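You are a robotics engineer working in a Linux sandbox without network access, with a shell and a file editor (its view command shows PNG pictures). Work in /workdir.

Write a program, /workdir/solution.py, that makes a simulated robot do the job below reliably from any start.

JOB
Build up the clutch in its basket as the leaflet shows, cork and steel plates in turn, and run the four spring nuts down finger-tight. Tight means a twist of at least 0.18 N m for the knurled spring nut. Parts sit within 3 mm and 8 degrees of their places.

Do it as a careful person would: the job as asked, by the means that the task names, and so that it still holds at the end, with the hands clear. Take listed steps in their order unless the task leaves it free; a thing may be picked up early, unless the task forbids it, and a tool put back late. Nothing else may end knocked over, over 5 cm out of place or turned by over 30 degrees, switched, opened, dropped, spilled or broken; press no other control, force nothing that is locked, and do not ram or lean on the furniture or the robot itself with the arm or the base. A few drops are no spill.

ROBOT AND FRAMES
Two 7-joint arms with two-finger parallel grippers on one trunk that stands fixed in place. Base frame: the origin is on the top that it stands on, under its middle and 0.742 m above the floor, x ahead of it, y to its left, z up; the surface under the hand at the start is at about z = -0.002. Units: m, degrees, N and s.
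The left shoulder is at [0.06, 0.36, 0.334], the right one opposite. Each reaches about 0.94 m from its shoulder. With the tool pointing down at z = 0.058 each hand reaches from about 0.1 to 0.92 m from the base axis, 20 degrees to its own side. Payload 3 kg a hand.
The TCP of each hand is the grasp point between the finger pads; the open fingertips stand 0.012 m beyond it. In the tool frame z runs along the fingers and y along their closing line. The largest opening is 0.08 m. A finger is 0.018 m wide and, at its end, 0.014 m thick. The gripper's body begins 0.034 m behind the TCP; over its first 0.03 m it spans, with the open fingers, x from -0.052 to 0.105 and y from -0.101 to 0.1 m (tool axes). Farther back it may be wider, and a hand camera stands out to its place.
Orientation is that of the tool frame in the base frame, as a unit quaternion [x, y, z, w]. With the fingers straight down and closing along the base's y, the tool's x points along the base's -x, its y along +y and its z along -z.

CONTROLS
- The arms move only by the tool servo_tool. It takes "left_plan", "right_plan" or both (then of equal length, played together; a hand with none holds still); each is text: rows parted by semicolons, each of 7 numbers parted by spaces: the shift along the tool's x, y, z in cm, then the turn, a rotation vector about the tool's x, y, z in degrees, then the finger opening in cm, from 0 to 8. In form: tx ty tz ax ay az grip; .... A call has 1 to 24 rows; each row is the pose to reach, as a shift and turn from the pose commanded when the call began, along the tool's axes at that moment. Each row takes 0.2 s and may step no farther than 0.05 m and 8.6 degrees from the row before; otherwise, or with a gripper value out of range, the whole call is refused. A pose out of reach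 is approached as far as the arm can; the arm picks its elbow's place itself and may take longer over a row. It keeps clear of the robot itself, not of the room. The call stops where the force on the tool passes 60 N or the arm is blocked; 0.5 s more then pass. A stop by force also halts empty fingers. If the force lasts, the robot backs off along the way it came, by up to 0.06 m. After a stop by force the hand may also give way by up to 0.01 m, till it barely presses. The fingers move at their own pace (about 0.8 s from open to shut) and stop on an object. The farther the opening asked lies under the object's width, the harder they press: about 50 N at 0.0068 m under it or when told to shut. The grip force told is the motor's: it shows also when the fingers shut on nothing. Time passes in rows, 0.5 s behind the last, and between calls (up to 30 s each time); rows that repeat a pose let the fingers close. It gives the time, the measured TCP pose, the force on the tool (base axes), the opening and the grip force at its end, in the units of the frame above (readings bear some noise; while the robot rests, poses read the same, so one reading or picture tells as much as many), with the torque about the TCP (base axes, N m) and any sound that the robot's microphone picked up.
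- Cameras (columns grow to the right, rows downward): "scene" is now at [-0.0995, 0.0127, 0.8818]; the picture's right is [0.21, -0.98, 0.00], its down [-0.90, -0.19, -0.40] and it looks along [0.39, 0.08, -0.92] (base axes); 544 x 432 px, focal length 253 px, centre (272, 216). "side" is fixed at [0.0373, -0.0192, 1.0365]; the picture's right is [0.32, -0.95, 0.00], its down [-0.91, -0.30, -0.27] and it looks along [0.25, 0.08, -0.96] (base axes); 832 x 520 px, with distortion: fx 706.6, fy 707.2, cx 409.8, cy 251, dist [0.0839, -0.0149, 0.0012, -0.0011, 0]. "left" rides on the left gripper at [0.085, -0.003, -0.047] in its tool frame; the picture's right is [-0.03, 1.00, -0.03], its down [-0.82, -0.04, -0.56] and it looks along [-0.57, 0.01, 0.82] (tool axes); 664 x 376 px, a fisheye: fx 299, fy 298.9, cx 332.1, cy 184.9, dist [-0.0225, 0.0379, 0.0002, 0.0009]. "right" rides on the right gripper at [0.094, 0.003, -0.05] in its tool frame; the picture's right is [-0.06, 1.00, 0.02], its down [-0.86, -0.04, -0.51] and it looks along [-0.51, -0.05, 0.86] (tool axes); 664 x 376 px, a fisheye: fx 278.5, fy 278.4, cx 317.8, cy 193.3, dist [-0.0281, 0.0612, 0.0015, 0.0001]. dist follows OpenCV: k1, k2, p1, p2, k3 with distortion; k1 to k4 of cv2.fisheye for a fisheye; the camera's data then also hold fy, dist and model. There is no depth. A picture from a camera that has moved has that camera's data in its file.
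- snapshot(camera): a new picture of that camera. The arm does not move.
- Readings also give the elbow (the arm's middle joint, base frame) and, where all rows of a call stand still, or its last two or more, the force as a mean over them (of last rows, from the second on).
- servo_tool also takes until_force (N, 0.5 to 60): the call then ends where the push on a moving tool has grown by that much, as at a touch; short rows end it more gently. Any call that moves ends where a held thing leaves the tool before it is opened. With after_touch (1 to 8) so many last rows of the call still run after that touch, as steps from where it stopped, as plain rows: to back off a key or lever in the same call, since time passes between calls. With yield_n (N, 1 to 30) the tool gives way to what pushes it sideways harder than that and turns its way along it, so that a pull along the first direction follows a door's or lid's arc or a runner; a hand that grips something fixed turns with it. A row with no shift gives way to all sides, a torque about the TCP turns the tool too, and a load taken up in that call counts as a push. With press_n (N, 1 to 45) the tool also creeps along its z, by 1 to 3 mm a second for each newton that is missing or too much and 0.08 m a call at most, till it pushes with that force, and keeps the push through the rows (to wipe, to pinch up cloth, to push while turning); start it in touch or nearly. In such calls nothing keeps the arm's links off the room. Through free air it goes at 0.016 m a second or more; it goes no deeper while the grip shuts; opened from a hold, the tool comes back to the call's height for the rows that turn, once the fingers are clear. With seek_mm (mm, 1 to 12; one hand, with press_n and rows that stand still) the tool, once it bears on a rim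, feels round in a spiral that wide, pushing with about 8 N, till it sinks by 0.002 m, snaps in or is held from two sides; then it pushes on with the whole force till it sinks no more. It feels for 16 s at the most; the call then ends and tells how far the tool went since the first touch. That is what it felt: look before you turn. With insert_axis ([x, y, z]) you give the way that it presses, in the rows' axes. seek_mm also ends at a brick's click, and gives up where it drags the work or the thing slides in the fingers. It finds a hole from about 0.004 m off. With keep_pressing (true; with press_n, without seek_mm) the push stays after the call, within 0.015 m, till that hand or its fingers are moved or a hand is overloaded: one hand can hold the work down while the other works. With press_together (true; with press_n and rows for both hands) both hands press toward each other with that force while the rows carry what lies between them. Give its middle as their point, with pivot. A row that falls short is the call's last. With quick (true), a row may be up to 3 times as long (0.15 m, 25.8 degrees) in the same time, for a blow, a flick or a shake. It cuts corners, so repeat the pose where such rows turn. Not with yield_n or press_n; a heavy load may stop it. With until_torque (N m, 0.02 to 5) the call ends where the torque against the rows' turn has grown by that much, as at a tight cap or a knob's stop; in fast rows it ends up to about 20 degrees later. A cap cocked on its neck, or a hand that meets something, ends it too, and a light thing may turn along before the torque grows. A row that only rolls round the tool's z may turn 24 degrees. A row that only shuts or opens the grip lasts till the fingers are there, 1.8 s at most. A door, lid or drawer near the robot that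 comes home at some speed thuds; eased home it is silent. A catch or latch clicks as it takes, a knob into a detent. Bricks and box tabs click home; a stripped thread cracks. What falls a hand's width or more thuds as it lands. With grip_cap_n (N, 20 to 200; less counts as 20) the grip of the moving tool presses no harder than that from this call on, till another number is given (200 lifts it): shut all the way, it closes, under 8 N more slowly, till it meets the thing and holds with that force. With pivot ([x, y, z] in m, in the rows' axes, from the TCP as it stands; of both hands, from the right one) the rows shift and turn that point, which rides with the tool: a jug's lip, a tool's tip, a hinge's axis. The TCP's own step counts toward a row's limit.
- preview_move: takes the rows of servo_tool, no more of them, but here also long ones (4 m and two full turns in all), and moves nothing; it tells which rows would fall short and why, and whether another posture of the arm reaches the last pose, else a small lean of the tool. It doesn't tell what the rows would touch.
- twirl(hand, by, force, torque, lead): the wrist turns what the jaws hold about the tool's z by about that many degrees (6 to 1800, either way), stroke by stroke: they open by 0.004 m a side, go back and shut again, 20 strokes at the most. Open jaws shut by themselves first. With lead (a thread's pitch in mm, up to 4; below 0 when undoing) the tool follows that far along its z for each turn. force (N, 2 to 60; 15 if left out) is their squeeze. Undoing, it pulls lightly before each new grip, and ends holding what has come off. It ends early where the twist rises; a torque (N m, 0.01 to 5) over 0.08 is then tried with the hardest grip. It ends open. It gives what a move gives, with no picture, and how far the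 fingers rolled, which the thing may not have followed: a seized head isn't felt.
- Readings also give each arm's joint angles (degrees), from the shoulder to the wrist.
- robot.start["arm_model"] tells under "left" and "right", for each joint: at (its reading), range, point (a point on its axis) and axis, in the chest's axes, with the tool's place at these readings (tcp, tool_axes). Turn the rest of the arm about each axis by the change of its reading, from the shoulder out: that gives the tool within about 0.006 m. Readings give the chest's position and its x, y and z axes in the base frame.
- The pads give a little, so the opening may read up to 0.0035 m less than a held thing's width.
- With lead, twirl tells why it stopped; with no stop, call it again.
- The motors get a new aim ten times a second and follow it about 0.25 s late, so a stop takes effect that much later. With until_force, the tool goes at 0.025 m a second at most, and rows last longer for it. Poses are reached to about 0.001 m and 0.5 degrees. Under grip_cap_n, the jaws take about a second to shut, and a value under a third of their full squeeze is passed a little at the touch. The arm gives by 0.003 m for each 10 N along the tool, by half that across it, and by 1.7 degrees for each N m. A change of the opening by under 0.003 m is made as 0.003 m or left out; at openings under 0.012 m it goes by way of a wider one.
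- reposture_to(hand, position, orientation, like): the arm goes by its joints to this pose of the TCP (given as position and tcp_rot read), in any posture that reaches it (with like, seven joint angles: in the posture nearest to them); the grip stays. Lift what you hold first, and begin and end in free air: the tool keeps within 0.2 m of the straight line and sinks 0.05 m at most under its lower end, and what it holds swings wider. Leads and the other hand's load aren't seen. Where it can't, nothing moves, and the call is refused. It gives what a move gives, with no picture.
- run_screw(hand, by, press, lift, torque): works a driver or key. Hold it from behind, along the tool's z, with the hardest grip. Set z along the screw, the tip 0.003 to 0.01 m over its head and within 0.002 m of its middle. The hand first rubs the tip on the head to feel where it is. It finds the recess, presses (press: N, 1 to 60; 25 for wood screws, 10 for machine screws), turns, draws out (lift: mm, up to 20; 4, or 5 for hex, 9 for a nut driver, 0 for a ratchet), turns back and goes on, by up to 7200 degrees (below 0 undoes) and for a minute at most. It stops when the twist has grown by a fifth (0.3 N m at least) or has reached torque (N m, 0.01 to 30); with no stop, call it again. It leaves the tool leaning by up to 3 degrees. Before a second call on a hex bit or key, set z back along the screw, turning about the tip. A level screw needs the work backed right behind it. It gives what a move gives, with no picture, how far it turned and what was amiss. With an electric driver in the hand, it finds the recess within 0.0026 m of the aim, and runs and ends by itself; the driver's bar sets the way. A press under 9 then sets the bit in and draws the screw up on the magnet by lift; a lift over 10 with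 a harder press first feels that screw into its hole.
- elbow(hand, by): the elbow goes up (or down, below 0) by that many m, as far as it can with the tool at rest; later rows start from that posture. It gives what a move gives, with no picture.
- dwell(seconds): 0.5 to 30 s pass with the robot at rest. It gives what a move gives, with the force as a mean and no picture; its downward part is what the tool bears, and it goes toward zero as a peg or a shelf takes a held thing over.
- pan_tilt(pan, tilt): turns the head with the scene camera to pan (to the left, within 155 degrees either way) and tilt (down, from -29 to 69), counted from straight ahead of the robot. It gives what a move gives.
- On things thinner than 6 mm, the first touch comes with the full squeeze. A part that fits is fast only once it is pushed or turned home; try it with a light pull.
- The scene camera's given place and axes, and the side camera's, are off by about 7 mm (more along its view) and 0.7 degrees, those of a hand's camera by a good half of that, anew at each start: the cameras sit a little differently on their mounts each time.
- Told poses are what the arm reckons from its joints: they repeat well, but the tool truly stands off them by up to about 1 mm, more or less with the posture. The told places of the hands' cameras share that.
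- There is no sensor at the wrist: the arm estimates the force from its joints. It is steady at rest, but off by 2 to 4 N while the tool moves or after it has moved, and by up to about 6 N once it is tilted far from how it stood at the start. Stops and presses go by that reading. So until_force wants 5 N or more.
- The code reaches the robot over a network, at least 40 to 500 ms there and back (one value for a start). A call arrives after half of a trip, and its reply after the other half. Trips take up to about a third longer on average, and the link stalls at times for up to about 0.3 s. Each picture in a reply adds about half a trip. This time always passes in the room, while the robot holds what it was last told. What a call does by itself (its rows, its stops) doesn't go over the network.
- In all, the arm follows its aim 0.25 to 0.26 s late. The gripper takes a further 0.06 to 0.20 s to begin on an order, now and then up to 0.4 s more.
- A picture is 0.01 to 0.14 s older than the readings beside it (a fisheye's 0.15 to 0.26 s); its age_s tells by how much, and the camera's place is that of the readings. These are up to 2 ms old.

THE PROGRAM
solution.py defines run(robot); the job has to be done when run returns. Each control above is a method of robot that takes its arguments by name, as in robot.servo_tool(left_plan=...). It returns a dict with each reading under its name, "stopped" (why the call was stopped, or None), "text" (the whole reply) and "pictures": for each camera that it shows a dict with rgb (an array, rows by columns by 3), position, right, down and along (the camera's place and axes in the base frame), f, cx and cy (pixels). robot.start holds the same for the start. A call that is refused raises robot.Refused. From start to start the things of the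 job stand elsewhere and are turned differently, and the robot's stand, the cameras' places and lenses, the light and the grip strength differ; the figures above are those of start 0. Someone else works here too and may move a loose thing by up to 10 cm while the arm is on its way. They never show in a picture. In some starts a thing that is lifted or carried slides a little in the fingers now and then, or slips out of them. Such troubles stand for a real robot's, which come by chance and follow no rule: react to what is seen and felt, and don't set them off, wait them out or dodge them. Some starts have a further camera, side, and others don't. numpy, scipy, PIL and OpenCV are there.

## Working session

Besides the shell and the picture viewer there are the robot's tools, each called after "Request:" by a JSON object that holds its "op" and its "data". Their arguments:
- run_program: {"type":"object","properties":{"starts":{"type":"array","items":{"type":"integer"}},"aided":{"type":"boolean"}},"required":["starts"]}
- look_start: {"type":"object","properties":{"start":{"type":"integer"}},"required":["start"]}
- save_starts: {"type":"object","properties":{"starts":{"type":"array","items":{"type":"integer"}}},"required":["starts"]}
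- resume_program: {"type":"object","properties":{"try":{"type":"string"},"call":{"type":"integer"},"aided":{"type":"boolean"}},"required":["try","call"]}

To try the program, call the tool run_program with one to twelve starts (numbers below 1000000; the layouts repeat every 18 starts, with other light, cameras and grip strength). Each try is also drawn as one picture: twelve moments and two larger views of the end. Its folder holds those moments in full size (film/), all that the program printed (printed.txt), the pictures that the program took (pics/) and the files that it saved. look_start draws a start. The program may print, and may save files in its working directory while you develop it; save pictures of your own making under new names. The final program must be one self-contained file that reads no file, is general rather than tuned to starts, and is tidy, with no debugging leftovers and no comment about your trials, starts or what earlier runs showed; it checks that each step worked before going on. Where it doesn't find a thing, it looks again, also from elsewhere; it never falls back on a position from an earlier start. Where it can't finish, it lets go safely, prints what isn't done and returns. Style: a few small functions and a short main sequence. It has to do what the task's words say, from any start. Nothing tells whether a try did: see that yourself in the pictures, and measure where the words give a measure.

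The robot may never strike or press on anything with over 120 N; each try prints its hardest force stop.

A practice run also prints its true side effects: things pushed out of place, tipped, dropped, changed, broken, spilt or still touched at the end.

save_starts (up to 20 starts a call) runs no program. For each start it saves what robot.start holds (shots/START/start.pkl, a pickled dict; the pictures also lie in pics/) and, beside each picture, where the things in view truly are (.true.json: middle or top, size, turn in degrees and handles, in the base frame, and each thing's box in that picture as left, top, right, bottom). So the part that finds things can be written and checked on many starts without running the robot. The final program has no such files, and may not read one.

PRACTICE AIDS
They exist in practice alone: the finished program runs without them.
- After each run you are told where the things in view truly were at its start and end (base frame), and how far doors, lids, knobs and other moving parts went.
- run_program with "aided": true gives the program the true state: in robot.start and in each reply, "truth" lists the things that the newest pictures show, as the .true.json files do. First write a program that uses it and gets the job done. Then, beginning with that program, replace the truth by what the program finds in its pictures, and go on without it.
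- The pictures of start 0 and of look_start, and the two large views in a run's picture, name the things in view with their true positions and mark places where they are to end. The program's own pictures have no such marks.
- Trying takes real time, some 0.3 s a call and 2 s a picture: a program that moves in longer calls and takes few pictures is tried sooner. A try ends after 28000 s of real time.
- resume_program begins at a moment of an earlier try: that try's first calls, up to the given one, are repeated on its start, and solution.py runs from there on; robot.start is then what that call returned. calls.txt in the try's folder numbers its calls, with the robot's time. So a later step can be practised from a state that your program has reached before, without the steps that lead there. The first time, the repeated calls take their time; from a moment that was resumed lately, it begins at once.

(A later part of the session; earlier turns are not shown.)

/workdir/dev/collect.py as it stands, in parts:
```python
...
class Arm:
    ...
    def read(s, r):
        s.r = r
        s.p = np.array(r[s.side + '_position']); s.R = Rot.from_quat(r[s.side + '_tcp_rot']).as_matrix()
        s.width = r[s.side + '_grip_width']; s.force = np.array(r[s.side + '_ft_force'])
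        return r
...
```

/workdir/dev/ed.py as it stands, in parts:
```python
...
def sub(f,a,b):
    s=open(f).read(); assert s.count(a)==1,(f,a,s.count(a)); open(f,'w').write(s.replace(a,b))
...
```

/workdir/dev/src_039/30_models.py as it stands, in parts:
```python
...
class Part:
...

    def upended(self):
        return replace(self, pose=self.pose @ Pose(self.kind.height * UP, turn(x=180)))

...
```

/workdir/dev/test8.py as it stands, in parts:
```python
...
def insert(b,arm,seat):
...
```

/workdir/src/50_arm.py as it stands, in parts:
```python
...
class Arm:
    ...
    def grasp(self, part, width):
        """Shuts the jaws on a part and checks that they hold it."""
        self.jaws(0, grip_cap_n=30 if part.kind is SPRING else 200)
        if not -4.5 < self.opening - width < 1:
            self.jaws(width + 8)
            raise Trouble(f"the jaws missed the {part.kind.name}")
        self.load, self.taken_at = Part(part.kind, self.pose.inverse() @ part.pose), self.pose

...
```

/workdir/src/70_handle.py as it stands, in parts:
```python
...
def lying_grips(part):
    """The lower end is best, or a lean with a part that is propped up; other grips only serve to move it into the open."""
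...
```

```bash
cd /workdir && cat src/50_arm.py src/60_bench.py
```

```text
# ---------------------------------------------------------------- arms

TIP = 12.0
WIDE_OPEN = 80.0
CAMERA = 90, 0, -50
MAST, OPEN_GROUND = np.array([20.0, 0.0, 0.0]), np.array([320.0, 0.0, 0.0])
HAND_BODY = np.concatenate([grid(np.linspace(-30, 30, 7), np.linspace(-101, 101, 21), [-34]),
                            circle(42, -43, 28)[0], circle(52, -43, 36)[0],
                            grid(np.linspace(40, 103, 8), np.linspace(-20, 20, 5), [-42]),
                            circle(55, -110, 8)[0], circle(55, -290, 8)[0]])


def hand_points(opening, closed):
    """The underside of the hand, with the room that its fingers sweep as they close."""
    fingers = [grid([-9, -3, 3, 9], np.linspace(closed / 2, opening / 2 + 14, 6), [TIP])]
    fingers += [grid([-9, 9], np.linspace(closed / 2 + inner, opening / 2 + outer, 3), [z])
                for z, inner, outer in ((3, 0, 15), (-6, 0, 17), (-13, 0, 23), (-20, 10, 28))]
    return np.concatenate([HAND_BODY, *fingers, *[finger * [1, -1, 1] for finger in fingers]])


def lifted(pose, z):
    return replace(pose, p=at_height(pose.p, max(z, pose.p[2])))


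class OutOfReach(Trouble):
    """The arm fell short of a pose."""


class Arm:
    def __init__(self, robot, side):
        self.robot, self.side = robot, side
        self.sign = 1 if side == "left" else -1
        self.shoulder = np.array([60.0, 360.0 * self.sign, 0.0])
        self.posts = np.array([self.shoulder, self.shoulder * [1, -1, 1], MAST])
        self.rest = Pose(np.array([380.0, 275.0 * self.sign, 630.0]), downward(-45 * self.sign))
        self.grip = WIDE_OPEN
        self.optics = self.basket = self.load = self.taken_at = self.let_go = None
        self.unreached = []
        self.call(lambda: robot.start)

    def call(self, control, **arguments):
        """Uses a control that moves the arm; gives the reason if it stopped early."""
        try:
            reply = control(**arguments)
        except self.robot.Refused as refusal:
            raise OutOfReach(str(refusal)) from refusal
        self.aim = self.pose = Pose(np.array(reply[f"{self.side}_position"]) * 1000,
                                    Rotation.from_quat(reply[f"{self.side}_tcp_rot"]).as_matrix())
        self.opening = reply[f"{self.side}_grip_width"] * 1000
        self.joints = np.array(reply[f"{self.side}_joint angles"])
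        return reply.get("stopped")

    def plan(self, poses):
        rows, angles = [], np.zeros(3)
        for step in (self.aim.inverse() @ pose for pose in poses):
            short = turn_of(step.R)
            angles = min(short, short - 360 * unit(short), key=lambda way: np.linalg.norm(way - angles))
            rows.append((*step.p / 10, *angles, self.grip / 10))
        return {f"{self.side}_plan": "; ".join(" ".join(f"{value:.4f}" for value in row) for row in rows)}

    def play(self, poses, **options):
        """Runs through the poses; gives the reason if the robot stopped on the way.

        Rows count from the commanded pose, which is not told, so aim keeps an estimate of it.
        """
        for first in range(0, len(poses), 24):
            *_, meant = batch = poses[first:first + 24]
            stopped = self.call(self.robot.servo_tool, **self.plan(batch), **options)
            if self.load and (self.opening < 3 or "left the tool" in str(stopped)):
                self.let_go, self.load = self.carried, None
                raise Trouble(f"the {self.let_go.kind.name} slipped out")
            if stopped or not self.is_at(meant):
                return stopped
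            self.aim = Pose(meant.p + 0.35 * (self.pose.p - meant.p), meant.R @ turn(*0.35 * turn_of(meant.R.T @ self.pose.R)))
        return None

    def is_at(self, goal):
        return np.linalg.norm(self.pose.p - goal.p) < 5 and angle_between(self.pose, goal) < 2.5

    def twist(self, pose):
        """How far the wrist is rolled from the middle of its range."""
        return wrap(pose.heading - azimuth(pose.p - self.shoulder) + 45 * self.sign)

    def strain(self, pose):
        """How awkward a pose is for this arm."""
        own, other, mast = apart(pose([0, 0, -210]), self.posts)
        return max(0, 315 - own, own - 755, 215 - other, 140 - mast) ** 2 / 70 + own / 300 + (self.twist(pose) / 110) ** 6

    def in_open(self, pose):
        """The pose drawn toward the middle of the bench until the hand has room to turn."""
        places = np.linspace(pose.p, at_height(OPEN_GROUND, pose.p[2]), 30)
        return replace(pose, p=next(p for p in places if all(apart(p, self.posts) > (305, 270, 190))))

    def above(self, pose, z):
        """The pose raised to that height, and drawn away from the robot's posts, which overhang their feet."""
        for post, room in zip(self.posts, (195, 195, 120)):
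            pose = pose.shifted(max(0, room - apart(pose.p, post)) * toward(azimuth(pose.p - post)))
        return lifted(pose, z)

    def route(self, start, goal):
        """Poses up to the goal that keep off the arm's own base and within the wrist's range."""
        ends = start, goal
        headings = [azimuth(e.p - self.shoulder) - 45 * self.sign + self.twist(e) for e in ends]
        leans = [turn_of(downward(h).T @ e.R) for h, e in zip(headings, ends)]
        nearest = min(320, *[apart(e.p, self.shoulder) for e in ends])
        swing = np.hypot(np.ptp(headings), np.linalg.norm(leans[1] - leans[0]))
        count = int(max(np.linalg.norm(goal.p - start.p) / (18 if self.load else 28), swing / 7)) + 2
        poses = []
        for p, heading, lean in zip(*[np.linspace(*pair, count)[1:] for pair in ([start.p, goal.p], headings, leans)]):
            push = max(0, nearest - apart(p, self.shoulder)) * toward(azimuth(p - self.shoulder))
            poses.append(Pose(p + push, downward(heading) @ turn(*lean)))
        return poses

    def detour(self, start, goal):
        """A route that does its turning in the open."""
        stops = start, self.in_open(start), self.in_open(goal), goal
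        return [pose for leg in itertools.pairwise(stops) for pose in self.route(*leg)]

    def manages(self, poses):
        return "fall short" not in self.robot.preview_move(**self.plan(poses))["text"]

    def follow(self, poses, **options):
        stopped = self.play(poses, **options)
        if stopped:
            raise Trouble(stopped)
        if not self.is_at(poses[-1]):
            raise OutOfReach(f"the {self.side} hand fell short")

    def go(self, goal, **options):
        self.follow(self.route(self.aim, goal), **options)

    def swing(self, goal, slack=30):
        """A move high above the bench that ends with the elbow upright; over many moves it wanders off."""
        self.play(self.route(self.aim, self.above(self.aim, min(goal.p[2], 190))))
        self.play(self.detour(self.aim, goal))
        if not self.is_at(goal) or max(abs(self.joints[[2, 4]]) / [1, 3]) > slack:
            self.reposture(goal)

    def reposture(self, goal):
        like = -self.sign * azimuth(goal.p - self.shoulder), 0, 0, 130, 0, 50, self.sign * self.twist(goal) - 45
        for _ in range(4):
            with suppress(OutOfReach):
                return self.call(self.robot.reposture_to, hand=self.side, position=(goal.p / 1000).tolist(),
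                                 orientation=Rotation.from_matrix(goal.R).as_quat().tolist(), like=list(map(float, like)))
        raise OutOfReach(f"the {self.side} arm finds no way")

    def settle(self, goal):
        """Reaches a pose gently, and as finely as the arm's steps of a millimetre allow."""
        self.go(goal, until_force=12)
        for allowed in (0.4, 0.5, 0.6, 0.7):
            if abs(self.pose.p - goal.p).max() < allowed:
                break
            self.play([goal])

    def feel(self, goal):
        """Creeps to a pose nearby or until it touches; gives how far short of it the hand stays."""
        count = int(np.clip(np.linalg.norm(goal.p - self.aim.p) / 1.5, 1, 24))
        self.play([replace(self.aim, p=p) for p in np.linspace(self.aim.p, goal.p, count + 1)[1:]], until_force=7)
        return np.linalg.norm(goal.p - self.pose.p)

    def rise(self, z):
        if self.aim.p[2] < z - 2:
            try:
                self.go(self.above(self.aim, z))
            except OutOfReach:
                self.go(lifted(self.in_open(self.aim), z + 80), until_force=12)

    def lift(self):
        """Eases the load off what it rests on; lets go of it if it is caught."""
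        if self.play([self.aim.shifted(z * UP) for z in (1, 2, 4, 7, 10, 15, 20, 25)], until_force=20):
            self.release()
            raise Trouble(f"the {self.let_go.kind.name} is caught")

    def jaws(self, opening, **options):
        self.grip = float(np.clip(opening, 0, WIDE_OPEN))
        self.play([self.aim] * 2, **options)

    def grasp(self, part, width):
        """Shuts the jaws on a part and checks that they hold it."""
        self.jaws(0, grip_cap_n=30 if part.kind is SPRING else 200)
        if not -4.5 < self.opening - width < 1:
            self.jaws(width + 8)
            raise Trouble(f"the jaws missed the {part.kind.name}")
        self.load, self.taken_at = Part(part.kind, self.pose.inverse() @ part.pose), self.pose

    def release(self, room=8):
        self.let_go, self.load = self.carried, None
        self.jaws(self.opening + room)

    @property
    def carried(self):
        """The load in the base frame."""
        return Part(self.load.kind, self.pose @ self.load.pose)

    def look(self):
        view = View(self.robot.snapshot(camera=self.side)["pictures"][self.side], self.pose, self.opening)
        return view.correct(*self.optics) if self.optics else view


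# ---------------------------------------------------------------- the bench

# Places and hand angles (x, y, z, heading, pitch) from which the left arm overlooks the bench.
TOUR = [(380, 320, 250, 0, 22), (340, 200, 220, 70, 10), (300, 80, 250, 0, 15), (330, 30, 200, -150, 5),
        (300, 0, 220, -90, 0), (280, -200, 220, -90, 10), (330, 30, 160, 0, -15), (280, 50, 150, -45, 5),
        (280, 50, 150, 45, 5)]
WIDE_TOUR = [(420, 380, 300, 30, 15), (440, 300, 300, -10, 25), (400, 260, 300, 100, 15), (330, 100, 300, 150, 10),
             (300, 40, 240, -165, 15), (330, 0, 300, -130, 10), (380, -150, 300, -70, 15), (420, -60, 260, -20, 10),
             (400, 100, 200, 0, 10)]


class Bench:
    """What is known of the work place, and how the arms get around in it."""

    def __init__(self, robot):
        self.arms = [Arm(robot, "left"), Arm(robot, "right")]
        self.chart, self.whim = Chart(*BENCH_AREA, 2), np.random.default_rng(0)
        self.basket = self.leaflet = self.fixtures = None
        self.parts, self.seated, self.berths, self.tried = [], [], [], []
        for arm in self.arms:
            arm.rise(400)
            self.park(arm)

    @property
    def clear_height(self):
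        return self.basket(STUD_TOP * UP)[2] + 40 if self.basket else 200

    @property
    def working(self):
        """The arm that is not parked."""
        return min(self.arms, key=lambda arm: arm.pose.p[2])

    def park(self, arm):
        if not arm.is_at(arm.rest):
            arm.swing(arm.rest, slack=10)

    def way_over(self, arm, goal):
        """Poses that take the hand over the goal, passing high enough to keep off the leaflet."""
        outline = np.concatenate([HAND_BODY, arm.load.hull()]) if arm.load else HAND_BODY
        for z in self.clear_height + np.array([0, 40, 90, 150]):
            way = arm.detour(arm.above(arm.aim, z), arm.above(goal, z))
            if all(self.leaflet.gap(pose(outline)).min() > 15 for pose in way):
                break
        return way

    def straighten(self, arm):
        arm.swing(Pose(OPEN_GROUND + 230 * UP, downward(-90 * arm.sign)), slack=10)

    def travel(self, arm, goal):
        """Takes the hand over the goal, if it can go on to the goal from there."""
        way = self.way_over(arm, goal)
        if not arm.manages([*way[::len(way) // 20 + 1], way[-1], goal]):
            raise OutOfReach("the way is barred")
        arm.rise(way[-1].p[2])
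        arm.follow(way)
        if not arm.is_at(arm.above(goal, self.clear_height)):
            arm.go(arm.above(goal, self.clear_height), until_force=12)

    def other(self, arm):
        return self.arms[arm is self.arms[0]]

    def tour(self, arm, stops):
        self.park(self.other(arm))
        arm.grip, views = WIDE_OPEN, []
        for x, y, z, heading, pitch in stops:
            arm.swing(Pose(np.array([x, y * arm.sign, z], float), downward(heading * arm.sign, pitch)))
            views.append(arm.look())
        return views

    def explore(self, again):
        """Calibrates both hand cameras and finds the basket, the leaflet and the loose parts."""
        views, clouds = [], []
        for arm in self.arms:
            arm.optics = None
            taken = self.tour(arm, TOUR + WIDE_TOUR * again)
            *arm.optics, cloud = calibrate(taken)
            views += [view.correct(*arm.optics) for view in taken]
            clouds.append(cloud)
        self.basket = find_basket(views, np.concatenate(clouds))
        self.leaflet = Leaflet(np.concatenate(clouds), self.basket)
        self.take_stock(views)
        self.berths = [part.pose for part in self.parts if part.kind.marks]
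        for arm in self.arms[::-1]:
            arm.basket = fit(self.look_at(arm, self.basket(WALL_TOP * UP), 4), basket_outline, self.basket)[0]

    def survey(self, stops=TOUR):
        """Looks over the whole bench again."""
        views = self.look_at(self.working, self.basket(WALL_TOP * UP), 4)
        self.take_stock(views + self.tour(self.working, stops) + self.tour(self.other(self.working), stops))

    def missing_plates(self):
        return list((Counter(STACK) - Counter(part.kind for part in self.parts + self.seated)).elements())

    def list_plates(self, views):
        """Lists the plates that lie level, and seeks the others where they may have fallen."""
        rounds = find_plates(views, self.basket)
        self.parts = [plate for plate in rounds if plate.score > SURE]
        hints = [arm.let_go for arm in self.arms if arm.let_go] + [plate for plate in rounds if plate.score <= SURE]
        places = [self.basket.p] + [at_height(hint.middle, self.basket.p[2]) for hint in hints if apart(hint.middle, self.basket.p) > 20]
        for kind in self.missing_plates():
            strays = []
            for place in places:
                strays.append(find_stray(facing(views, place), kind, place, 90, self.basket, self.parts))
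                if strays[-1].score > SURE:
                    break
            self.parts.append(max(strays, key=lambda stray: stray.score))

    def take_stock(self, views):
        """Lists the loose parts, also those that have fallen on the basket."""
        self.list_plates(views)
        basket, plates = self.basket, [plate for plate in self.parts if plate.score > FAINT]
        if len(self.seated) >= len(STACK):
            for view, part in itertools.product(views, self.seated[len(STACK):]):
                view.hide(part.hull())
            top = Chart(basket.p - 70, basket.p + 70, 2), basket.p[2] + basket.scale * np.arange(50, 86, 5)
            self.parts += [identify(facing(views, spot.middle), spot) for spot in find_spots(facing(views, basket.p, 8), *top, basket.scale)]
        for view in views:
            view.hide(basket(join(circle(37, STUD_TOP, 16), circle(57, WALL_TOP, 16), circle(60, 15, 16))[0]))
        spots = find_spots(views, self.chart, basket.p[2] + np.arange(6, 27, 5), basket.scale, plates)
        self.parts += [identify(facing(views, spot.middle), spot) for spot in spots if self.leaflet.gap(spot.middle) > 0]
        self.fixtures = fixture_heights(self.chart, views, basket, self.obstacles())

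    def candidates(self, kind):
        """Listed parts that may be of that kind: stray plates before racked ones, sure small parts before doubtful ones."""
        def rank(part):
            if not kind.marks:
                return part.score < SURE, part.score < FAINT, apart(part.middle, self.basket.p)
            racked = part.score > SURE and any(apart(part.middle, berth.p) < 5 for berth in self.berths)
            return racked, part.score < FAINT, apart(part.middle, self.basket.p) if racked else -part.top

        return sorted((part for part in self.parts if part.kind is kind or not (part.score > SURE or part.kind.marks or kind.marks)), key=rank)

    def obstacles(self):
        return [part for part in self.parts + self.seated if part.score > FAINT]

    def crowding(self, poses, outline):
        """For each pose, how near the outline comes to things on the bench and to the robot's own posts."""
        heights = self.fixtures.copy()
        for part in self.obstacles():
            covered = part.covers(self.chart.xy, 1)
            heights[covered] = np.maximum(heights[covered], part.top)
        points = np.array([pose(outline) for pose in poses])
        cells, cost = self.chart.cells(points), 3 * np.maximum(12 - self.leaflet.gap(points).min(1), 0)
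        for size, weight in ((1, 3), (3, 0.7), (5, 0.2), (9, 0.06)):
            depth = np.maximum(ndimage.maximum_filter(heights, size)[cells] + 1 - points[..., 2], 0)
            cost += weight * (np.sqrt(depth.sum(1)) + depth.max(1))
        for post, room in zip(self.arms[0].posts, (180, 180, 100)):
            cost += 0.1 * np.maximum(room - apart(points, post).min(1), 0)
        return cost

    def best_arm(self, poses, costs):
        def effort(arm):
            failures = sum(apart(place, poses[0].p) < 110 for place in arm.unreached)
            return min(costs + [arm.strain(pose) for pose in poses]) + arm.is_at(arm.rest) + 100 * failures

        return min(self.arms, key=effort)

    def approach(self, arm, poses, costs):
        """Brings the hand over the cheapest pose that it can reach; gives that pose's number."""
        self.park(self.other(arm))
        costs = costs + [arm.strain(pose) for pose in poses]
        for grip in self.tried:
            likeness = np.array([(pose.R * grip.R).sum(0) * (apart(pose.p, grip.p) < 15) for pose in poses])
            costs += (12 + costs / 2) * (likeness[:, 1] ** 8 + likeness[:, 2] ** 100)
        cameras = np.array([pose([90, 0, -100]) for pose in poses])
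        for attempt in range(30):
            if attempt == 1 or abs(arm.joints[2]) > 35:
                self.straighten(arm)
            number = np.argmin(costs)
            try:
                self.travel(arm, poses[number])
                return number
            except OutOfReach:
                costs += 40 * np.exp(-apart(cameras, cameras[number]) / 15)
        arm.unreached.append(poses[0].p)
        raise OutOfReach(f"the {arm.side} hand cannot get there")

    def look_at(self, arm, point, count=3):
        """Views of a point from close by and from different sides."""
        z = max(self.clear_height, point[2] + 70)
        choices = grid(range(0, 360, 20), (10, 70), (-60, 0, 60))
        poses = [Pose(at_height(point - turn(z=heading) @ (ahead, aside, 0), z), downward(heading)) for heading, ahead, aside in choices]
        sights = np.linspace(point, [pose(CAMERA) for pose in poses], 40)
        bearings, blocked = azimuth((sights[-1] - point).T), (self.fixtures[self.chart.cells(sights)] > sights[..., 2]).sum(0)
        costs = self.crowding(poses, HAND_BODY) + abs(choices[:, 1:]).sum(1) / 30 + 6 * blocked + self.whim.random(len(poses))
        arm.grip, views = WIDE_OPEN, []
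        for _ in range(count):
            away = abs(wrap(bearings - bearings[self.approach(arm, poses, costs)]))
            views.append(arm.look())
            costs = costs + np.maximum(75 - away, 0) ** 2 / 150 + away / 100
        return views
```

```bash
cd /workdir && cat src/70_handle.py src/80_build.py
```

```text
# ---------------------------------------------------------------- picking up

MEETING_PLACE = np.array([380.0, 0.0, 300.0])
SHARED_AT = {BUTTON: 9.8, SPRING: 10.0, NUT: 5.0}
# Ways to keep the hand off a neighbour: by how much it leans, and how far off the pads' middle it holds the part.
SQUARE = [(0, 0)]
DODGES = list(itertools.product((0, -10, -18, -25, 15, 24, 32, 42), (0, -4, 4)))


def plate_grips(part):
    """Tool poses that take a part, each with the width between the jaws and a cost."""
    kind, pose = part.kind, part.pose
    for angle, side in itertools.product(np.arange(0, 360, kind.period) + 45 * (kind is PLATE), (-90, 90)):
        tips = pose(np.mean(kind.span) * toward(angle) + kind.level * UP)
        yield Pose(tips + TIP * pose.R[:, 2], pose.R @ downward(angle + side)), np.ptp(kind.span), 0.0


def leaning(tips, heading, width, cost, dodges):
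    for lean, shift in dodges:
        axes = downward(heading, lean)
        yield (Pose(tips + abs(lean) / 20 * UP + shift * toward(heading) - TIP * axes[:, 2], axes), width,
               cost + 5 * bool(lean) + abs(lean) / 5 + abs(shift))


def standing_grips(part, dodges=DODGES):
    """What is upside down is taken by its lower end only, so that the other hand can take it over."""
    kind, upright = part.kind, part.pose.tilt < 45
    tips = part.pose((kind.level if upright else SHARED_AT[kind] - 1) * UP)
    for heading in range(0, 360, 10):
        yield from leaning(tips, heading, 2 * STEM_RADIUS if kind is BUTTON and not upright else np.ptp(kind.span), 0, dodges)


def lying_grips(part):
    """The lower end is best, or a lean with a part that is propped up; other grips only serve to move it into the open."""
    kind, tips, across = part.kind, part.middle - 5 * UP, np.ptp(part.kind.span)
    for axis, side in itertools.product(np.outer((1, -1) if kind is SPRING else 1, part.pose.R[:, 2]), (0, 180)):
        heading, head = azimuth(axis) + side, tips + 5 * axis * (kind is BUTTON)
        if part.pose.tilt > 75:
            lower_end = tips + (SHARED_AT[kind] - 10 - kind.height / 2) * axis
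            yield from leaning(lower_end, heading, 2 * STEM_RADIUS if kind is BUTTON else across, side / 15, SQUARE)
        elif not side:
            yield from leaning(head + 3 * axis, heading, across, -18, [(42, 8)])
        yield from leaning(head, heading, across, 12, DODGES)
        for skew in range(10, 180, 10):
            width = abs(toward(skew)) @ (across, kind.height, 0)
            yield from leaning(tips, heading + skew, width, 14 if skew == 90 else 28, DODGES)


def grips(part):
    return plate_grips(part) if part.kind.marks else lying_grips(part) if abs(part.pose.tilt - 90) < 45 else standing_grips(part)


def priced(bench, choices):
    """Grips as arrays of poses, costs with the room that each one needs, and widths."""
    poses, widths, costs = map(np.array, zip(*choices))
    widths = widths * bench.basket.scale
    for width in set(widths):
        costs[widths == width] += bench.crowding(poses[widths == width], hand_points(width + 8, width - 2))
    return poses, costs, widths


def inspect(bench, guess):
    """Looks closely at a listed part with the arm that is to take it; gives the arm and the part."""
    arm = bench.best_arm(*priced(bench, grips(guess))[:2])
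    if not guess.kind.marks:
        return arm, identify(bench.look_at(arm, guess.middle), guess)
    slanted = guess.pose.tilt > 0.1
    views = bench.look_at(arm, guess.middle, 3 + slanted)
    plate = measure_plate(views, guess, lean=3 * slanted)
    if plate.score < SURE:
        plate = max(plate, find_stray(views, guess.kind, guess.middle, 40, arm.basket, bench.obstacles()), key=lambda part: part.score)
    return arm, plate


def locate(bench, kind):
    """Finds a loose part of that kind; looks over the bench again if one has gone or none is left."""
    for stops in (TOUR, WIDE_TOUR, None):
        for guess in bench.candidates(kind):
            bench.parts.remove(guess)
            arm, part = inspect(bench, guess)
            if part.score > FAINT and part.kind is kind:
                return arm, part
            if part.score > FAINT:
                bench.parts.append(replace(part, score=2 * SURE))
            elif stops and (guess.score > SURE or kind.marks):
                break
        if stops:
            bench.survey(stops)
    raise Trouble(f"no loose {kind.name} is in sight")


def check_in_place(arm, part):
    """A last look from right above a part, unless the basket hides it from the camera."""
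    view = arm.look()
    sight = arm.basket.inverse()(np.linspace(part.middle, view.eye.p))
    walled = (apart(sight, (0, 0)) < WALL_OUT + 8) & (sight[:, 2] < WALL_TOP)
    if walled[0] or not walled.any():
        if fit([view], part.kind.outline, part.pose, (1, 1, 0.2), spin=0, reaches=(3, 2))[1] < 0.35:
            raise Trouble(f"the {part.kind.name} has moved")


def take_hold(bench, arm, part, choices):
    """Shuts the jaws on a part with the best of the grips."""
    poses, costs, widths = priced(bench, choices)
    number = bench.approach(arm, poses, costs)
    goal, arm.grip = poses[number], widths[number] + 8
    back = part.pose.R[:, 2] if part.kind.marks else UP
    bench.tried.append(goal)
    arm.go(goal.shifted(30 * back), until_force=12)
    check_in_place(arm, part)
    arm.settle(goal.shifted(14 * back))
    if arm.feel(arm.aim.shifted(-14 * back)) > max(3.5, 2 - part.kind.level):
        raise Trouble(f"something is in the way beside the {part.kind.name}")
    arm.grasp(part, widths[number])


def pick(bench, kind):
    """Picks up a part of that kind; gives the arm that holds it."""
    arm, part = locate(bench, kind)
    take_hold(bench, arm, part, grips(part))
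    arm.lift()
    arm.rise(bench.clear_height + max(0, arm.pose.p[2] - arm.carried.bottom - 25))
    return arm


def put_down(bench, arm):
    """Puts a plate back on a free place of the racks, and a small part on a free patch of the bench."""
    outline = hand_points(arm.opening + 8, arm.opening)
    if arm.load.kind.marks:
        patch = arm.load.pose(circle(RING_OUT - 5, 1, 48)[0])
        poses = [berth.spun(angle) @ arm.load.pose.inverse() for berth in bench.berths for angle in range(0, 360, 15)]
    else:
        level = Pose(np.zeros(3), arm.taken_at.R)
        part = Part(arm.load.kind, level @ arm.load.pose)
        foot = at_height(part.middle, part.bottom)
        patch = level.inverse()(np.concatenate([circle(radius, 3, 24, foot)[0] for radius in range(0, 30, 7)]))
        poses = [Pose(at_height(choice, bench.basket.p[2] - foot[2]), turn(z=choice[2]) @ level.R)
                 for choice in grid(range(170, 480, 15), range(-200, 201, 15), range(0, 360, 90))]
    goal = poses[bench.approach(arm, poses, bench.crowding(poses, np.concatenate([outline, patch])))]
    arm.settle(goal.shifted(14 * UP))
    arm.feel(arm.aim.shifted(-16 * UP))
    arm.release()
    bench.parts.append(arm.let_go)
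    arm.rise(bench.clear_height)


def check_load(arm):
    """Measures how the load sits in the fingers."""
    kind, views = arm.load.kind, [arm.look()]
    freedom = dict(shift=(3, 3, 1), lean=3, spin=5) if kind.marks else dict(shift=(1, 1, 1), spin=0)
    pose, support = fit(views, kind.outline, arm.carried.pose, **freedom)
    if support < 0.35 or way_up(views, Part(kind, pose)).pose is not pose:
        raise Trouble(f"the {kind.name} sits wrong in the fingers")
    arm.load.pose = arm.pose.inverse() @ pose


def hand_over(bench, giver):
    """Passes a part held by its lower end to the other hand, which then holds it upright."""
    taker, kind = bench.other(giver), giver.load.kind
    pitch = giver.load.pose.tilt / 2 - 90
    offer, accept = (Pose(MEETING_PLACE, downward(-90 * arm.sign, pitch)) for arm in (giver, taker))
    waiting = {arm: pose.shifted([0, 90 * arm.sign, 0]) for arm, pose in ((giver, offer), (taker, accept))}
    width = np.ptp(kind.span) * giver.load.pose.scale
    taker.grip = width + 12
    giver.swing(replace(giver.aim, p=waiting[giver].p))
    for arm in (giver, taker):
        arm.go(waiting[arm])
    giver.go(offer)
    check_load(giver)
    accept = replace(accept, p=giver.carried.pose(max(SHARED_AT[kind] + 1, kind.level) * UP) - TIP * accept.R[:, 2])
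    taker.go(accept.shifted(-25 * accept.R[:, 2]))
    try:
        taker.settle(accept)
        taker.grasp(giver.carried, width)
        taker.taken_at = Pose(MEETING_PLACE, downward(0))
        giver.release()
    finally:
        taker.go(accept.shifted(-25 * accept.R[:, 2]), until_force=12)
        for arm in (giver, taker):
            arm.go(waiting[arm])
        for arm in (giver, taker):
            arm.go(Pose(waiting[arm].p + [0, 60 * arm.sign, 0], downward(-90 * arm.sign)))
    return taker


def fetch(bench, kind):
    """Gives an arm that holds a part of that kind upright."""
    for _ in range(3):
        arm = pick(bench, kind)
        if kind is SPRING and arm.load.pose.R[0, 2] > 0.9:
            arm.load = arm.load.upended()
        held = arm.load.pose
        if held.tilt > 135:
            return arm
        if held.tilt < 8 or (held.R[0, 2] < -0.99 and held(SHARED_AT[kind] * UP)[0] < -8):
            return hand_over(bench, arm)
        put_down(bench, arm)
    raise Trouble(f"the {kind.name} cannot be turned upright")


def empty_hands(bench):
    for arm in bench.arms:
        arm.rise(bench.clear_height)
    for arm in bench.arms:
        if arm.load:
            put_down(bench, arm)


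# ---------------------------------------------------------------- building up

BUTTON_SEAT, SPRING_SEAT, NUT_START, NUT_SEAT = 46.0, 44.5, 69.0, 64.0
# The strokes on a nut: by how much each one turns it, and at what twist (N m) it ends early.
STROKES = [(180, 0.4)] * 15 + [(50, 0.4)] * 24 + [(50, 0.22)] * 10
ATTEMPTS = 10


def insert(bench, arm, seat):
    """Lowers the load onto its seat in the basket."""
    kind, seat = arm.load.kind, arm.basket @ seat
    caught, hover = (arm.basket(z * UP)[2] for z in (kind.caught, STUD_TOP + 5))
    seats = [seat.spun(angle) for angle in np.arange(0, 360, kind.period)]
    poses = [lifted(spun, caught) @ arm.load.pose.inverse() for spun in seats]
    seat = seats[bench.approach(arm, poses, bench.crowding(poses, hand_points(arm.opening + 8, arm.opening + 8)))]
    for _ in range(3):
        check_load(arm)
        arm.settle(lifted(seat, hover) @ arm.load.pose.inverse())
        arm.feel(arm.aim.shifted((seat.p[2] - 1 - hover) * UP))
        if arm.carried.pose.p[2] > caught:
            arm.play([arm.aim] * 3, press_n=8, seek_mm=3, insert_axis=(-arm.aim.R[2]).tolist())
        if arm.carried.pose.p[2] < caught:
            return
        arm.lift()
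        arm.rise(bench.clear_height)
    raise Trouble(f"the {kind.name} does not go in")


def place(bench, goal):
    arm = fetch(bench, goal.kind)
    insert(bench, arm, goal.pose)
    arm.release(20 if goal.kind in (CORK, STEEL) else 8)
    arm.rise(bench.clear_height)


def seen_at(bench, goal):
    """Looks at a seat in the basket; gives the part that is on it, if any."""
    kind, seat = goal.kind, bench.working.basket @ goal.pose
    views = bench.look_at(bench.working, at_height(seat.p, bench.basket(WALL_TOP * UP)[2]))
    if kind.marks and (warmth(views, Part(kind, seat)) > 0.35) != (kind is CORK):
        return None
    if kind in (CORK, STEEL):
        return Part(kind, seat) if find_stray(views, kind, seat.p, 70, bench.working.basket).score < FAINT else None
    guess = seat if kind is PLATE else search(views, [Part(kind, seat)], (0, 0, 8) if kind is NUT else (1.6, 1.6, 0)).pose
    pose, support = fit(views, kind.outline, guess, (2, 2, 2), lean=2 * (kind is PLATE), spin=3, reaches=(3, 2, 2))
    home = apart(pose.p, seat.p) < 2.5 and pose.p[2] < seat.p[2] + 2.5 and pose.tilt < 3
    return Part(kind, pose) if home and support > (0.55 if kind is NUT else 0.4) else None


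def stroke(arm, home, opening, angle, twist):
    """Turns the nut with the hardest grip and winds the open jaws back; tells whether that twist was felt."""
    def screwed(by):
        return home.spun(by).shifted(-by / 180 * UP)

    arm.grip = 0
    stopped = arm.play([arm.aim, *map(screwed, np.linspace(0, angle, angle // 22 + 2)[1:])], until_torque=twist)
    if arm.opening < opening / 2 or (stopped and "torque" not in stopped):
        arm.jaws(opening)
        raise Trouble("the jaws came off the nut")
    turned = wrap(home.heading - arm.pose.heading - 90) + 90
    arm.grip, arm.aim = opening, screwed(turned)
    arm.follow([arm.aim.spun(-a) for a in np.linspace(0, turned, int(turned / 22) + 2)] + [home])
    return bool(stopped)


def tighten(bench, nut, seat):
    """Runs a nut down in long strokes. If the pads slip before the full twist, short ones take it as far as it goes."""
    arm, width = bench.working, np.ptp(NUT.span)
    home = Pose(at_height(nut.middle, (arm.basket @ seat)((NUT.level + 1) * UP)[2] + TIP), downward(0))
    home = home.spun(arm.twist(home) - 90)
    take_hold(bench, arm, nut, [(home, width, 0.0)])
    arm.load, felt = None, 0
    for angle, twist in STROKES:
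        felt = felt + 1 if stroke(arm, home, width * nut.pose.scale + 7, angle, twist) else 0
        if felt == 2:
            break
    arm.rise(bench.clear_height)
    if felt < 2 or not seen_at(bench, Part(NUT, seat)):
        raise Trouble("the nut is not tight on its spring")


def install(bench, goal, again):
    """Brings a part onto its seat. After any trouble it looks at how things stand and goes on from there."""
    empty_hands(bench)
    part = again and seen_at(bench, goal)
    if not part:
        if again:
            bench.survey()
        place(bench, goal)
        part = seen_at(bench, goal)
    if not part:
        raise Trouble(f"the {goal.kind.name} is not on its seat")
    if goal.kind is NUT:
        tighten(bench, part, Pose(at_height(goal.pose.p, NUT_SEAT)))
    bench.seated.append(Part(goal.kind, bench.basket @ goal.pose))


def persist(step, *arguments):
    """Repeats a step until it works."""
    for attempt in range(ATTEMPTS - 1):
        with suppress(Trouble):
            return step(*arguments, again=attempt > 0)
    return step(*arguments, again=True)


def withdraw(bench):
    """Lets go of everything and takes the hands away."""
    for _ in range(2):
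        with suppress(Trouble):
            empty_hands(bench)
    for arm in bench.arms:
        with suppress(Trouble):
            if arm.load:
                arm.feel(replace(arm.aim, p=at_height(arm.aim.p, bench.basket.p[2] + TIP)))
                arm.release()
            bench.park(arm)


def leaflet_order():
    """The parts on their seats, in the basket's frame."""
    levels = itertools.accumulate((kind.height for kind in STACK), initial=HUB_FLOOR)
    goals = [Part(kind, Pose(z * UP, turn(z=15 * (kind is STEEL)))) for kind, z in zip(STACK, levels)]
    goals.append(Part(BUTTON, Pose(BUTTON_SEAT * UP)))
    for kind, z in (SPRING, SPRING_SEAT), (NUT, NUT_START):
        goals += [Part(kind, Pose(POST_CIRCLE * toward(angle) + z * UP)) for angle in (0, 180, 90, 270)]
    return goals


def run(robot):
    bench, goals = Bench(robot), leaflet_order()
    try:
        persist(bench.explore)
        for goal in goals:
            persist(install, bench, goal)
    except Trouble as trouble:
        print(f"Stopped: {trouble}. Not done: {', '.join(goal.kind.name for goal in goals[len(bench.seated):])}.")
    finally:
        withdraw(bench)
```

```bash
cd /workdir && cat dev/ed.py && python3 - <<'EOF'
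import sys; sys.path.insert(0,'dev')
from ed import *
sub('30_models.py','''    def upended(self):''','''    @property
    def lying(self):
        return abs(self.pose.tilt - 90) < 45 and not self.kind.marks

    def upended(self):''')
sub('70_handle.py','lying_grips(part) if abs(part.pose.tilt - 90) < 45 else','lying_grips(part) if part.lying else')
sub('50_arm.py','''    def grasp(self, part, width):
        """Shuts the jaws on a part and checks that they hold it."""''','''    def grasp(self, part, width, may_turn=False):
        """Shuts the jaws on a part and checks that they hold it."""''')
sub('50_arm.py','''if not -4.5 < self.opening - width < 1:''','''if not (4 if may_turn else width - 4.5) < self.opening < width + 1:''')
sub('70_handle.py','arm.grasp(part, widths[number])','arm.grasp(part, widths[number], may_turn=part.lying)')
EOF
sh dev/build.sh && python3 - <<'EOF'
import ast,re,collections
src=open('/workdir/solution.py').read()
t=ast.parse(src)
defs=set()
for n in ast.walk(t):
    if isinstance(n,(ast.FunctionDef,ast.ClassDef)): defs.add(n.name)
    if isinstance(n,ast.Name) and isinstance(n.ctx,ast.Store): defs.add(n.id)
    if isinstance(n,ast.Attribute) and isinstance(n.ctx,ast.Store): defs.add(n.attr)
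    if isinstance(n,(ast.Import,ast.ImportFrom)):
        for a in n.names: defs.add(a.asname or a.name)
for d in sorted(defs):
    if len(re.findall(r'\b'+re.escape(d)+r'\b',src))<2: print('unused',d)
# undefined names
import builtins,symtable
top=symtable.symtable(src,'s','exec')
g={s.get_name() for s in top.get_symbols() if s.is_assigned() or s.is_imported()}
def walk(tb):
    for s in tb.get_symbols():
        if s.is_global() and s.is_referenced() and s.get_name() not in g and not hasattr(builtins,s.get_name()): print('undefined',s.get_name(),tb.get_name())
        if tb.get_type()=='function' and s.is_local() and not s.is_referenced() and s.get_name() not in('_','self') and not s.get_name().startswith('.'):
            if not any(s.get_name() in [x.get_name() for x in c.get_symbols()] for c in tb.get_children()): print('unused local',s.get_name(),tb.get_name())
    for c in tb.get_children(): walk(c)
walk(top)
print(len(src.splitlines()), max(map(len,src.splitlines())))
EOF
grep -n "#" solution.py; cat dev/spy.py dev/test8.py
```

```text
import os; os.chdir("/workdir/src")
def sub(f,a,b):
    s=open(f).read(); assert s.count(a)==1,(f,a,s.count(a)); open(f,'w').write(s.replace(a,b))
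def between(f,a,b,new):
    s=open(f).read(); i=s.index(a); j=s.index(b,i) if b else len(s); open(f,'w').write(s[:i]+new+s[j:])
unused __call__
unused __matmul__
unused run
unused local side correct
unused local line edges
unused local i matched_rays
unused local pa matched_rays
unused local j matched_rays
unused local pb matched_rays
unused local x ray_misses
unused local points repeated
unused local tangents repeated
unused local low flanks
unused local high flanks
unused local count flanks
unused local eye steel_outline
unused local eye basket_outline
unused local bore turned_outline
unused local sight turned_outline
undefined self top
unused local score search
unused local plate not_edge_on
unused local face warmth
unused local key find_stray
unused local lying identify
unused local propped identify
unused local tilt genexpr
unused local count route
unused local outline crowding
unused local grip approach
unused local z look_at
unused local foot put_down
unused local z leaflet_order
1465 143
27:# ---------------------------------------------------------------- geometry
111:# ---------------------------------------------------------------- hand cameras
264:# ---------------------------------------------------------------- shapes of the parts
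265:# An outline gives points on a part's visible edges and their tangents, for an eye in the part's
266:# own frame: z along its axis, zero at its underside. All of it grows with the kit's scale.
441:# ---------------------------------------------------------------- measuring
569:# ---------------------------------------------------------------- finding things
728:# ---------------------------------------------------------------- arms
927:# ---------------------------------------------------------------- the bench
929:# Places and hand angles (x, y, z, heading, pitch) from which the left arm overlooks the bench.
1120:# ---------------------------------------------------------------- picking up
1124:# Ways to keep the hand off a neighbour: by how much it leans, and how far off the pads' middle it holds the part.
1328:# ---------------------------------------------------------------- building up
1331:# The strokes on a nut: by how much each one turns it, and at what twist (N m) it ends early.

# ---- dev only
import pickle,time,traceback
np.set_printoptions(precision=2,suppress=True,linewidth=200)
def log(*a): print(*a,file=open('log.txt','a'))
class Spy:
    def __init__(s,robot): s.robot=robot; s.start=robot.start; s.Refused=robot.Refused; s.n=0; s.pics=0; s.truth=robot.start.get('truth')
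    def __getattr__(s,name):
        def call(**k):
            r=getattr(s.robot,name)(**k); s.n+=1; s.last=r
            if r.get('truth'): s.truth=r['truth']
            side=k.get('hand') or ('left' if 'left_plan' in k else 'right')
            o={a:b for a,b in k.items() if 'plan' not in a and a not in ('hand','position','orientation','like')}
            if name=='snapshot': s.pics+=1; log(f'  #{s.n} pic {s.pics}',k['camera'])
            elif side+'_position' in r and name!='preview_move':
                P=Pose(np.array(r[side+'_position'])*1000,Rotation.from_quat(r[side+'_tcp_rot']).as_matrix())
                log(f'  #{s.n} t{r["time"]:.0f}',name[:5],side[0],o or '',P.p,'h%.1f'%wrap(P.heading),turn_of(downward(P.heading).T@P.R)[:2],'F',r[side+'_ft_force'],'Mz',r[side+'_moment'][2],'w%.1f'%(r[side+'_grip_width']*1000),r[side+'_grip_force'],np.round(r[side+'_joint angles']).astype(int),(r.get('stopped') or '').split('): ')[-1][:160].split('; the comm')[0],[l for l in r['text'].split('\n') if 'sound' in l or 'heard' in l] or '')
                if name=='twirl' or 'seek_mm' in k: log('     ',{a:b for a,b in r.items() if not a.startswith(('left','right','chest','head','text','truth','pictures'))}, [l for l in r['text'].split('\n') if not l.startswith(('left','right','chest','head','time'))])
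            else: log(f'  #{s.n}',name,r['text'][:200])
            return r
        return call
_look=Arm.look
def look(s):
    v=_look(s); pickle.dump(dict(rgb=cv2.imencode('.png',v.rgb)[1],free=np.packbits(v.free),tool=(v.tool.p,v.tool.R),told=(v.told.p,v.told.R),eye=(v.eye.p,v.eye.R),opening=v.opening,focal=v.focal,centre=v.centre,lens=v.lens,side=s.side,truth=s.robot.truth,cal=bool(s.optics)),open('v%03d.pkl'%s.robot.pics,'wb')); return v
Arm.look=look
def show(P): return f'{P.p} h{wrap(P.heading):.1f} ax{P.R[:2,2]*57.3} s{P.scale:.3f}'
_follow=Arm.follow
def follow(s,poses,**k):
    try: _follow(s,poses,**k)
    except OutOfReach:
        log('SHORT',s.side,show(poses[-1])); raise
Arm.follow=follow

DROP=0
def tr(robot,p,r=25):
    return [(t['name'].split()[-1],np.array(t['centre'])*1000,t['tilt']) for t in robot.truth or [] if np.linalg.norm(np.array(t['centre'])*1000-p)<r]
def P_(part): return f'{part.kind.name.split()[0][:5] if part.kind is not NUT else "nut"} {np.round(part.middle).astype(int)} t{part.pose.tilt:.0f} s{part.score:.1f}'
def dump(tag,robot,part): pickle.dump((part.kind.name,part.pose.p,part.pose.R,part.pose.scale),open('%s%03d.pkl'%(tag,robot.pics),'wb'))
_fit=fit
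def fit(views,outline,pose,*a,**k):
    P,s=_fit(views,outline,pose,*a,**k)
    if len(views)<5 and k.get('lean')!=6: log('   fit',outline.__name__,len(views),P.p-pose.p,turn_of(P.R@pose.R.T),'%.2f'%s)
    return P,s
_check=check_load
def check_load(arm):
    try: _check(arm)
    finally:
        c=arm.carried; log('   HELD',c.kind.name,'pic',arm.robot.pics,show(arm.load.pose),[(n,(p-c.middle)@arm.pose.R,t) for n,p,t in tr(arm.robot,c.middle,15)]); dump('h',arm.robot,c)
_stray=find_stray
def find_stray(views,kind,place,*a):
    s=_stray(views,kind,place,*a); log('   STRAY',P_(s),'from',place); return s
_stroke=stroke
def stroke(arm,home,o,angle,tw):
    t=_stroke(arm,home,o,angle,tw); marks.append('tT'[tw>.3] if t else '.' if angle>90 else ','); return t
marks=[]
_tighten=tighten
def tighten(*a):
    marks.clear()
    try: _tighten(*a)
    finally: log('   TWIST',''.join(marks))
_inspect=inspect
def inspect(b,guess):
    arm,part=_inspect(b,guess); log('   LOOK pic',arm.robot.pics,P_(guess),'->',P_(part),[(n,p-part.middle,t) for n,p,t in tr(arm.robot,part.middle)]); dump('i',arm.robot,guess); return arm,part
_stock=Bench.take_stock
def take_stock(b,views):
    _stock(b,views); r=b.arms[0].robot; log('   STOCK pic',r.pics,len(views),'; '.join(P_(p) for p in b.parts))
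Bench.take_stock=take_stock
_explore=Bench.explore
def explore(b,again):
    _explore(b,again); log('basket',show(b.basket),*[show(a.basket) for a in b.arms])
    pickle.dump(dict(B=(b.basket.p,b.basket.R,b.basket.scale),**{a.side:(a.basket.p,a.basket.R,a.basket.scale) for a in b.arms}),open('state.pkl','wb'))
Bench.explore=explore
_seen=seen_at
def seen_at(b,goal):
    s=_seen(b,goal); r=b.arms[0].robot; m=Part(goal.kind,b.basket@goal.pose).middle
    log('   SEAT',len(b.seated),'pic',r.pics,bool(s),[(n,p-m,t) for n,p,t in tr(r,m,2.4 if goal.kind in (CORK,STEEL) else 7)]); return s
_hold=take_hold
def take_hold(b,arm,part,choices):
    _hold(b,arm,part,choices); log('   GRIP',P_(part),'w%.1f'%arm.opening,show(arm.load.pose))
_install=install
def install(b,goal,again):
    if not again: log('=====',len(b.seated),goal.kind.name); b.arms[0].robot.drops=int(rng.random()<DROP)+int(rng.random()<DROP/3)
    _install(b,goal,again)
def _init(s,*a):
    Exception.__init__(s,*a)
    if 'barred' not in a[0]: log('TROUBLE',*a); troubles.append(a[0][4:30])
Trouble.__init__=_init
troubles=[]
_insert=insert
def insert(b,arm,seat):
    r=arm.robot
    if r.drops:
        r.drops-=1; seat_=arm.basket@seat; poses=[seat_.spun(a)@arm.load.pose.inverse() for a in np.arange(0,360,arm.load.kind.period)]
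        way=b.way_over(arm,min(poses,key=arm.strain)); b.park(b.other(arm)); arm.rise(way[-1].p[2])
        k=max(3,int(len(way)*rng.random()**.5)); way=way[:k]
        if way[:-3]: arm.follow(way[:-3])
        arm.let_go,load,arm.load=arm.carried,arm.load,None; arm.grip=arm.opening+10; arm.play(way[-3:]); arm.load=load; arm.let_go=arm.carried; arm.load=None
        raise Trouble('the TEST drop')
    _insert(b,arm,seat); log('   IN',show(arm.basket.inverse()@arm.carried.pose))
_run=run
def run(robot):
    global rng
    rng=np.random.default_rng(int(abs(robot.start['left_position'][0])*1e4)+int(robot.start['pictures'].get('left',{'f':1})['f']*100))
    robot=Spy(robot)
    try: _run(robot)
    except Exception: log(traceback.format_exc()); print('CRASHED')
    log('END')
```

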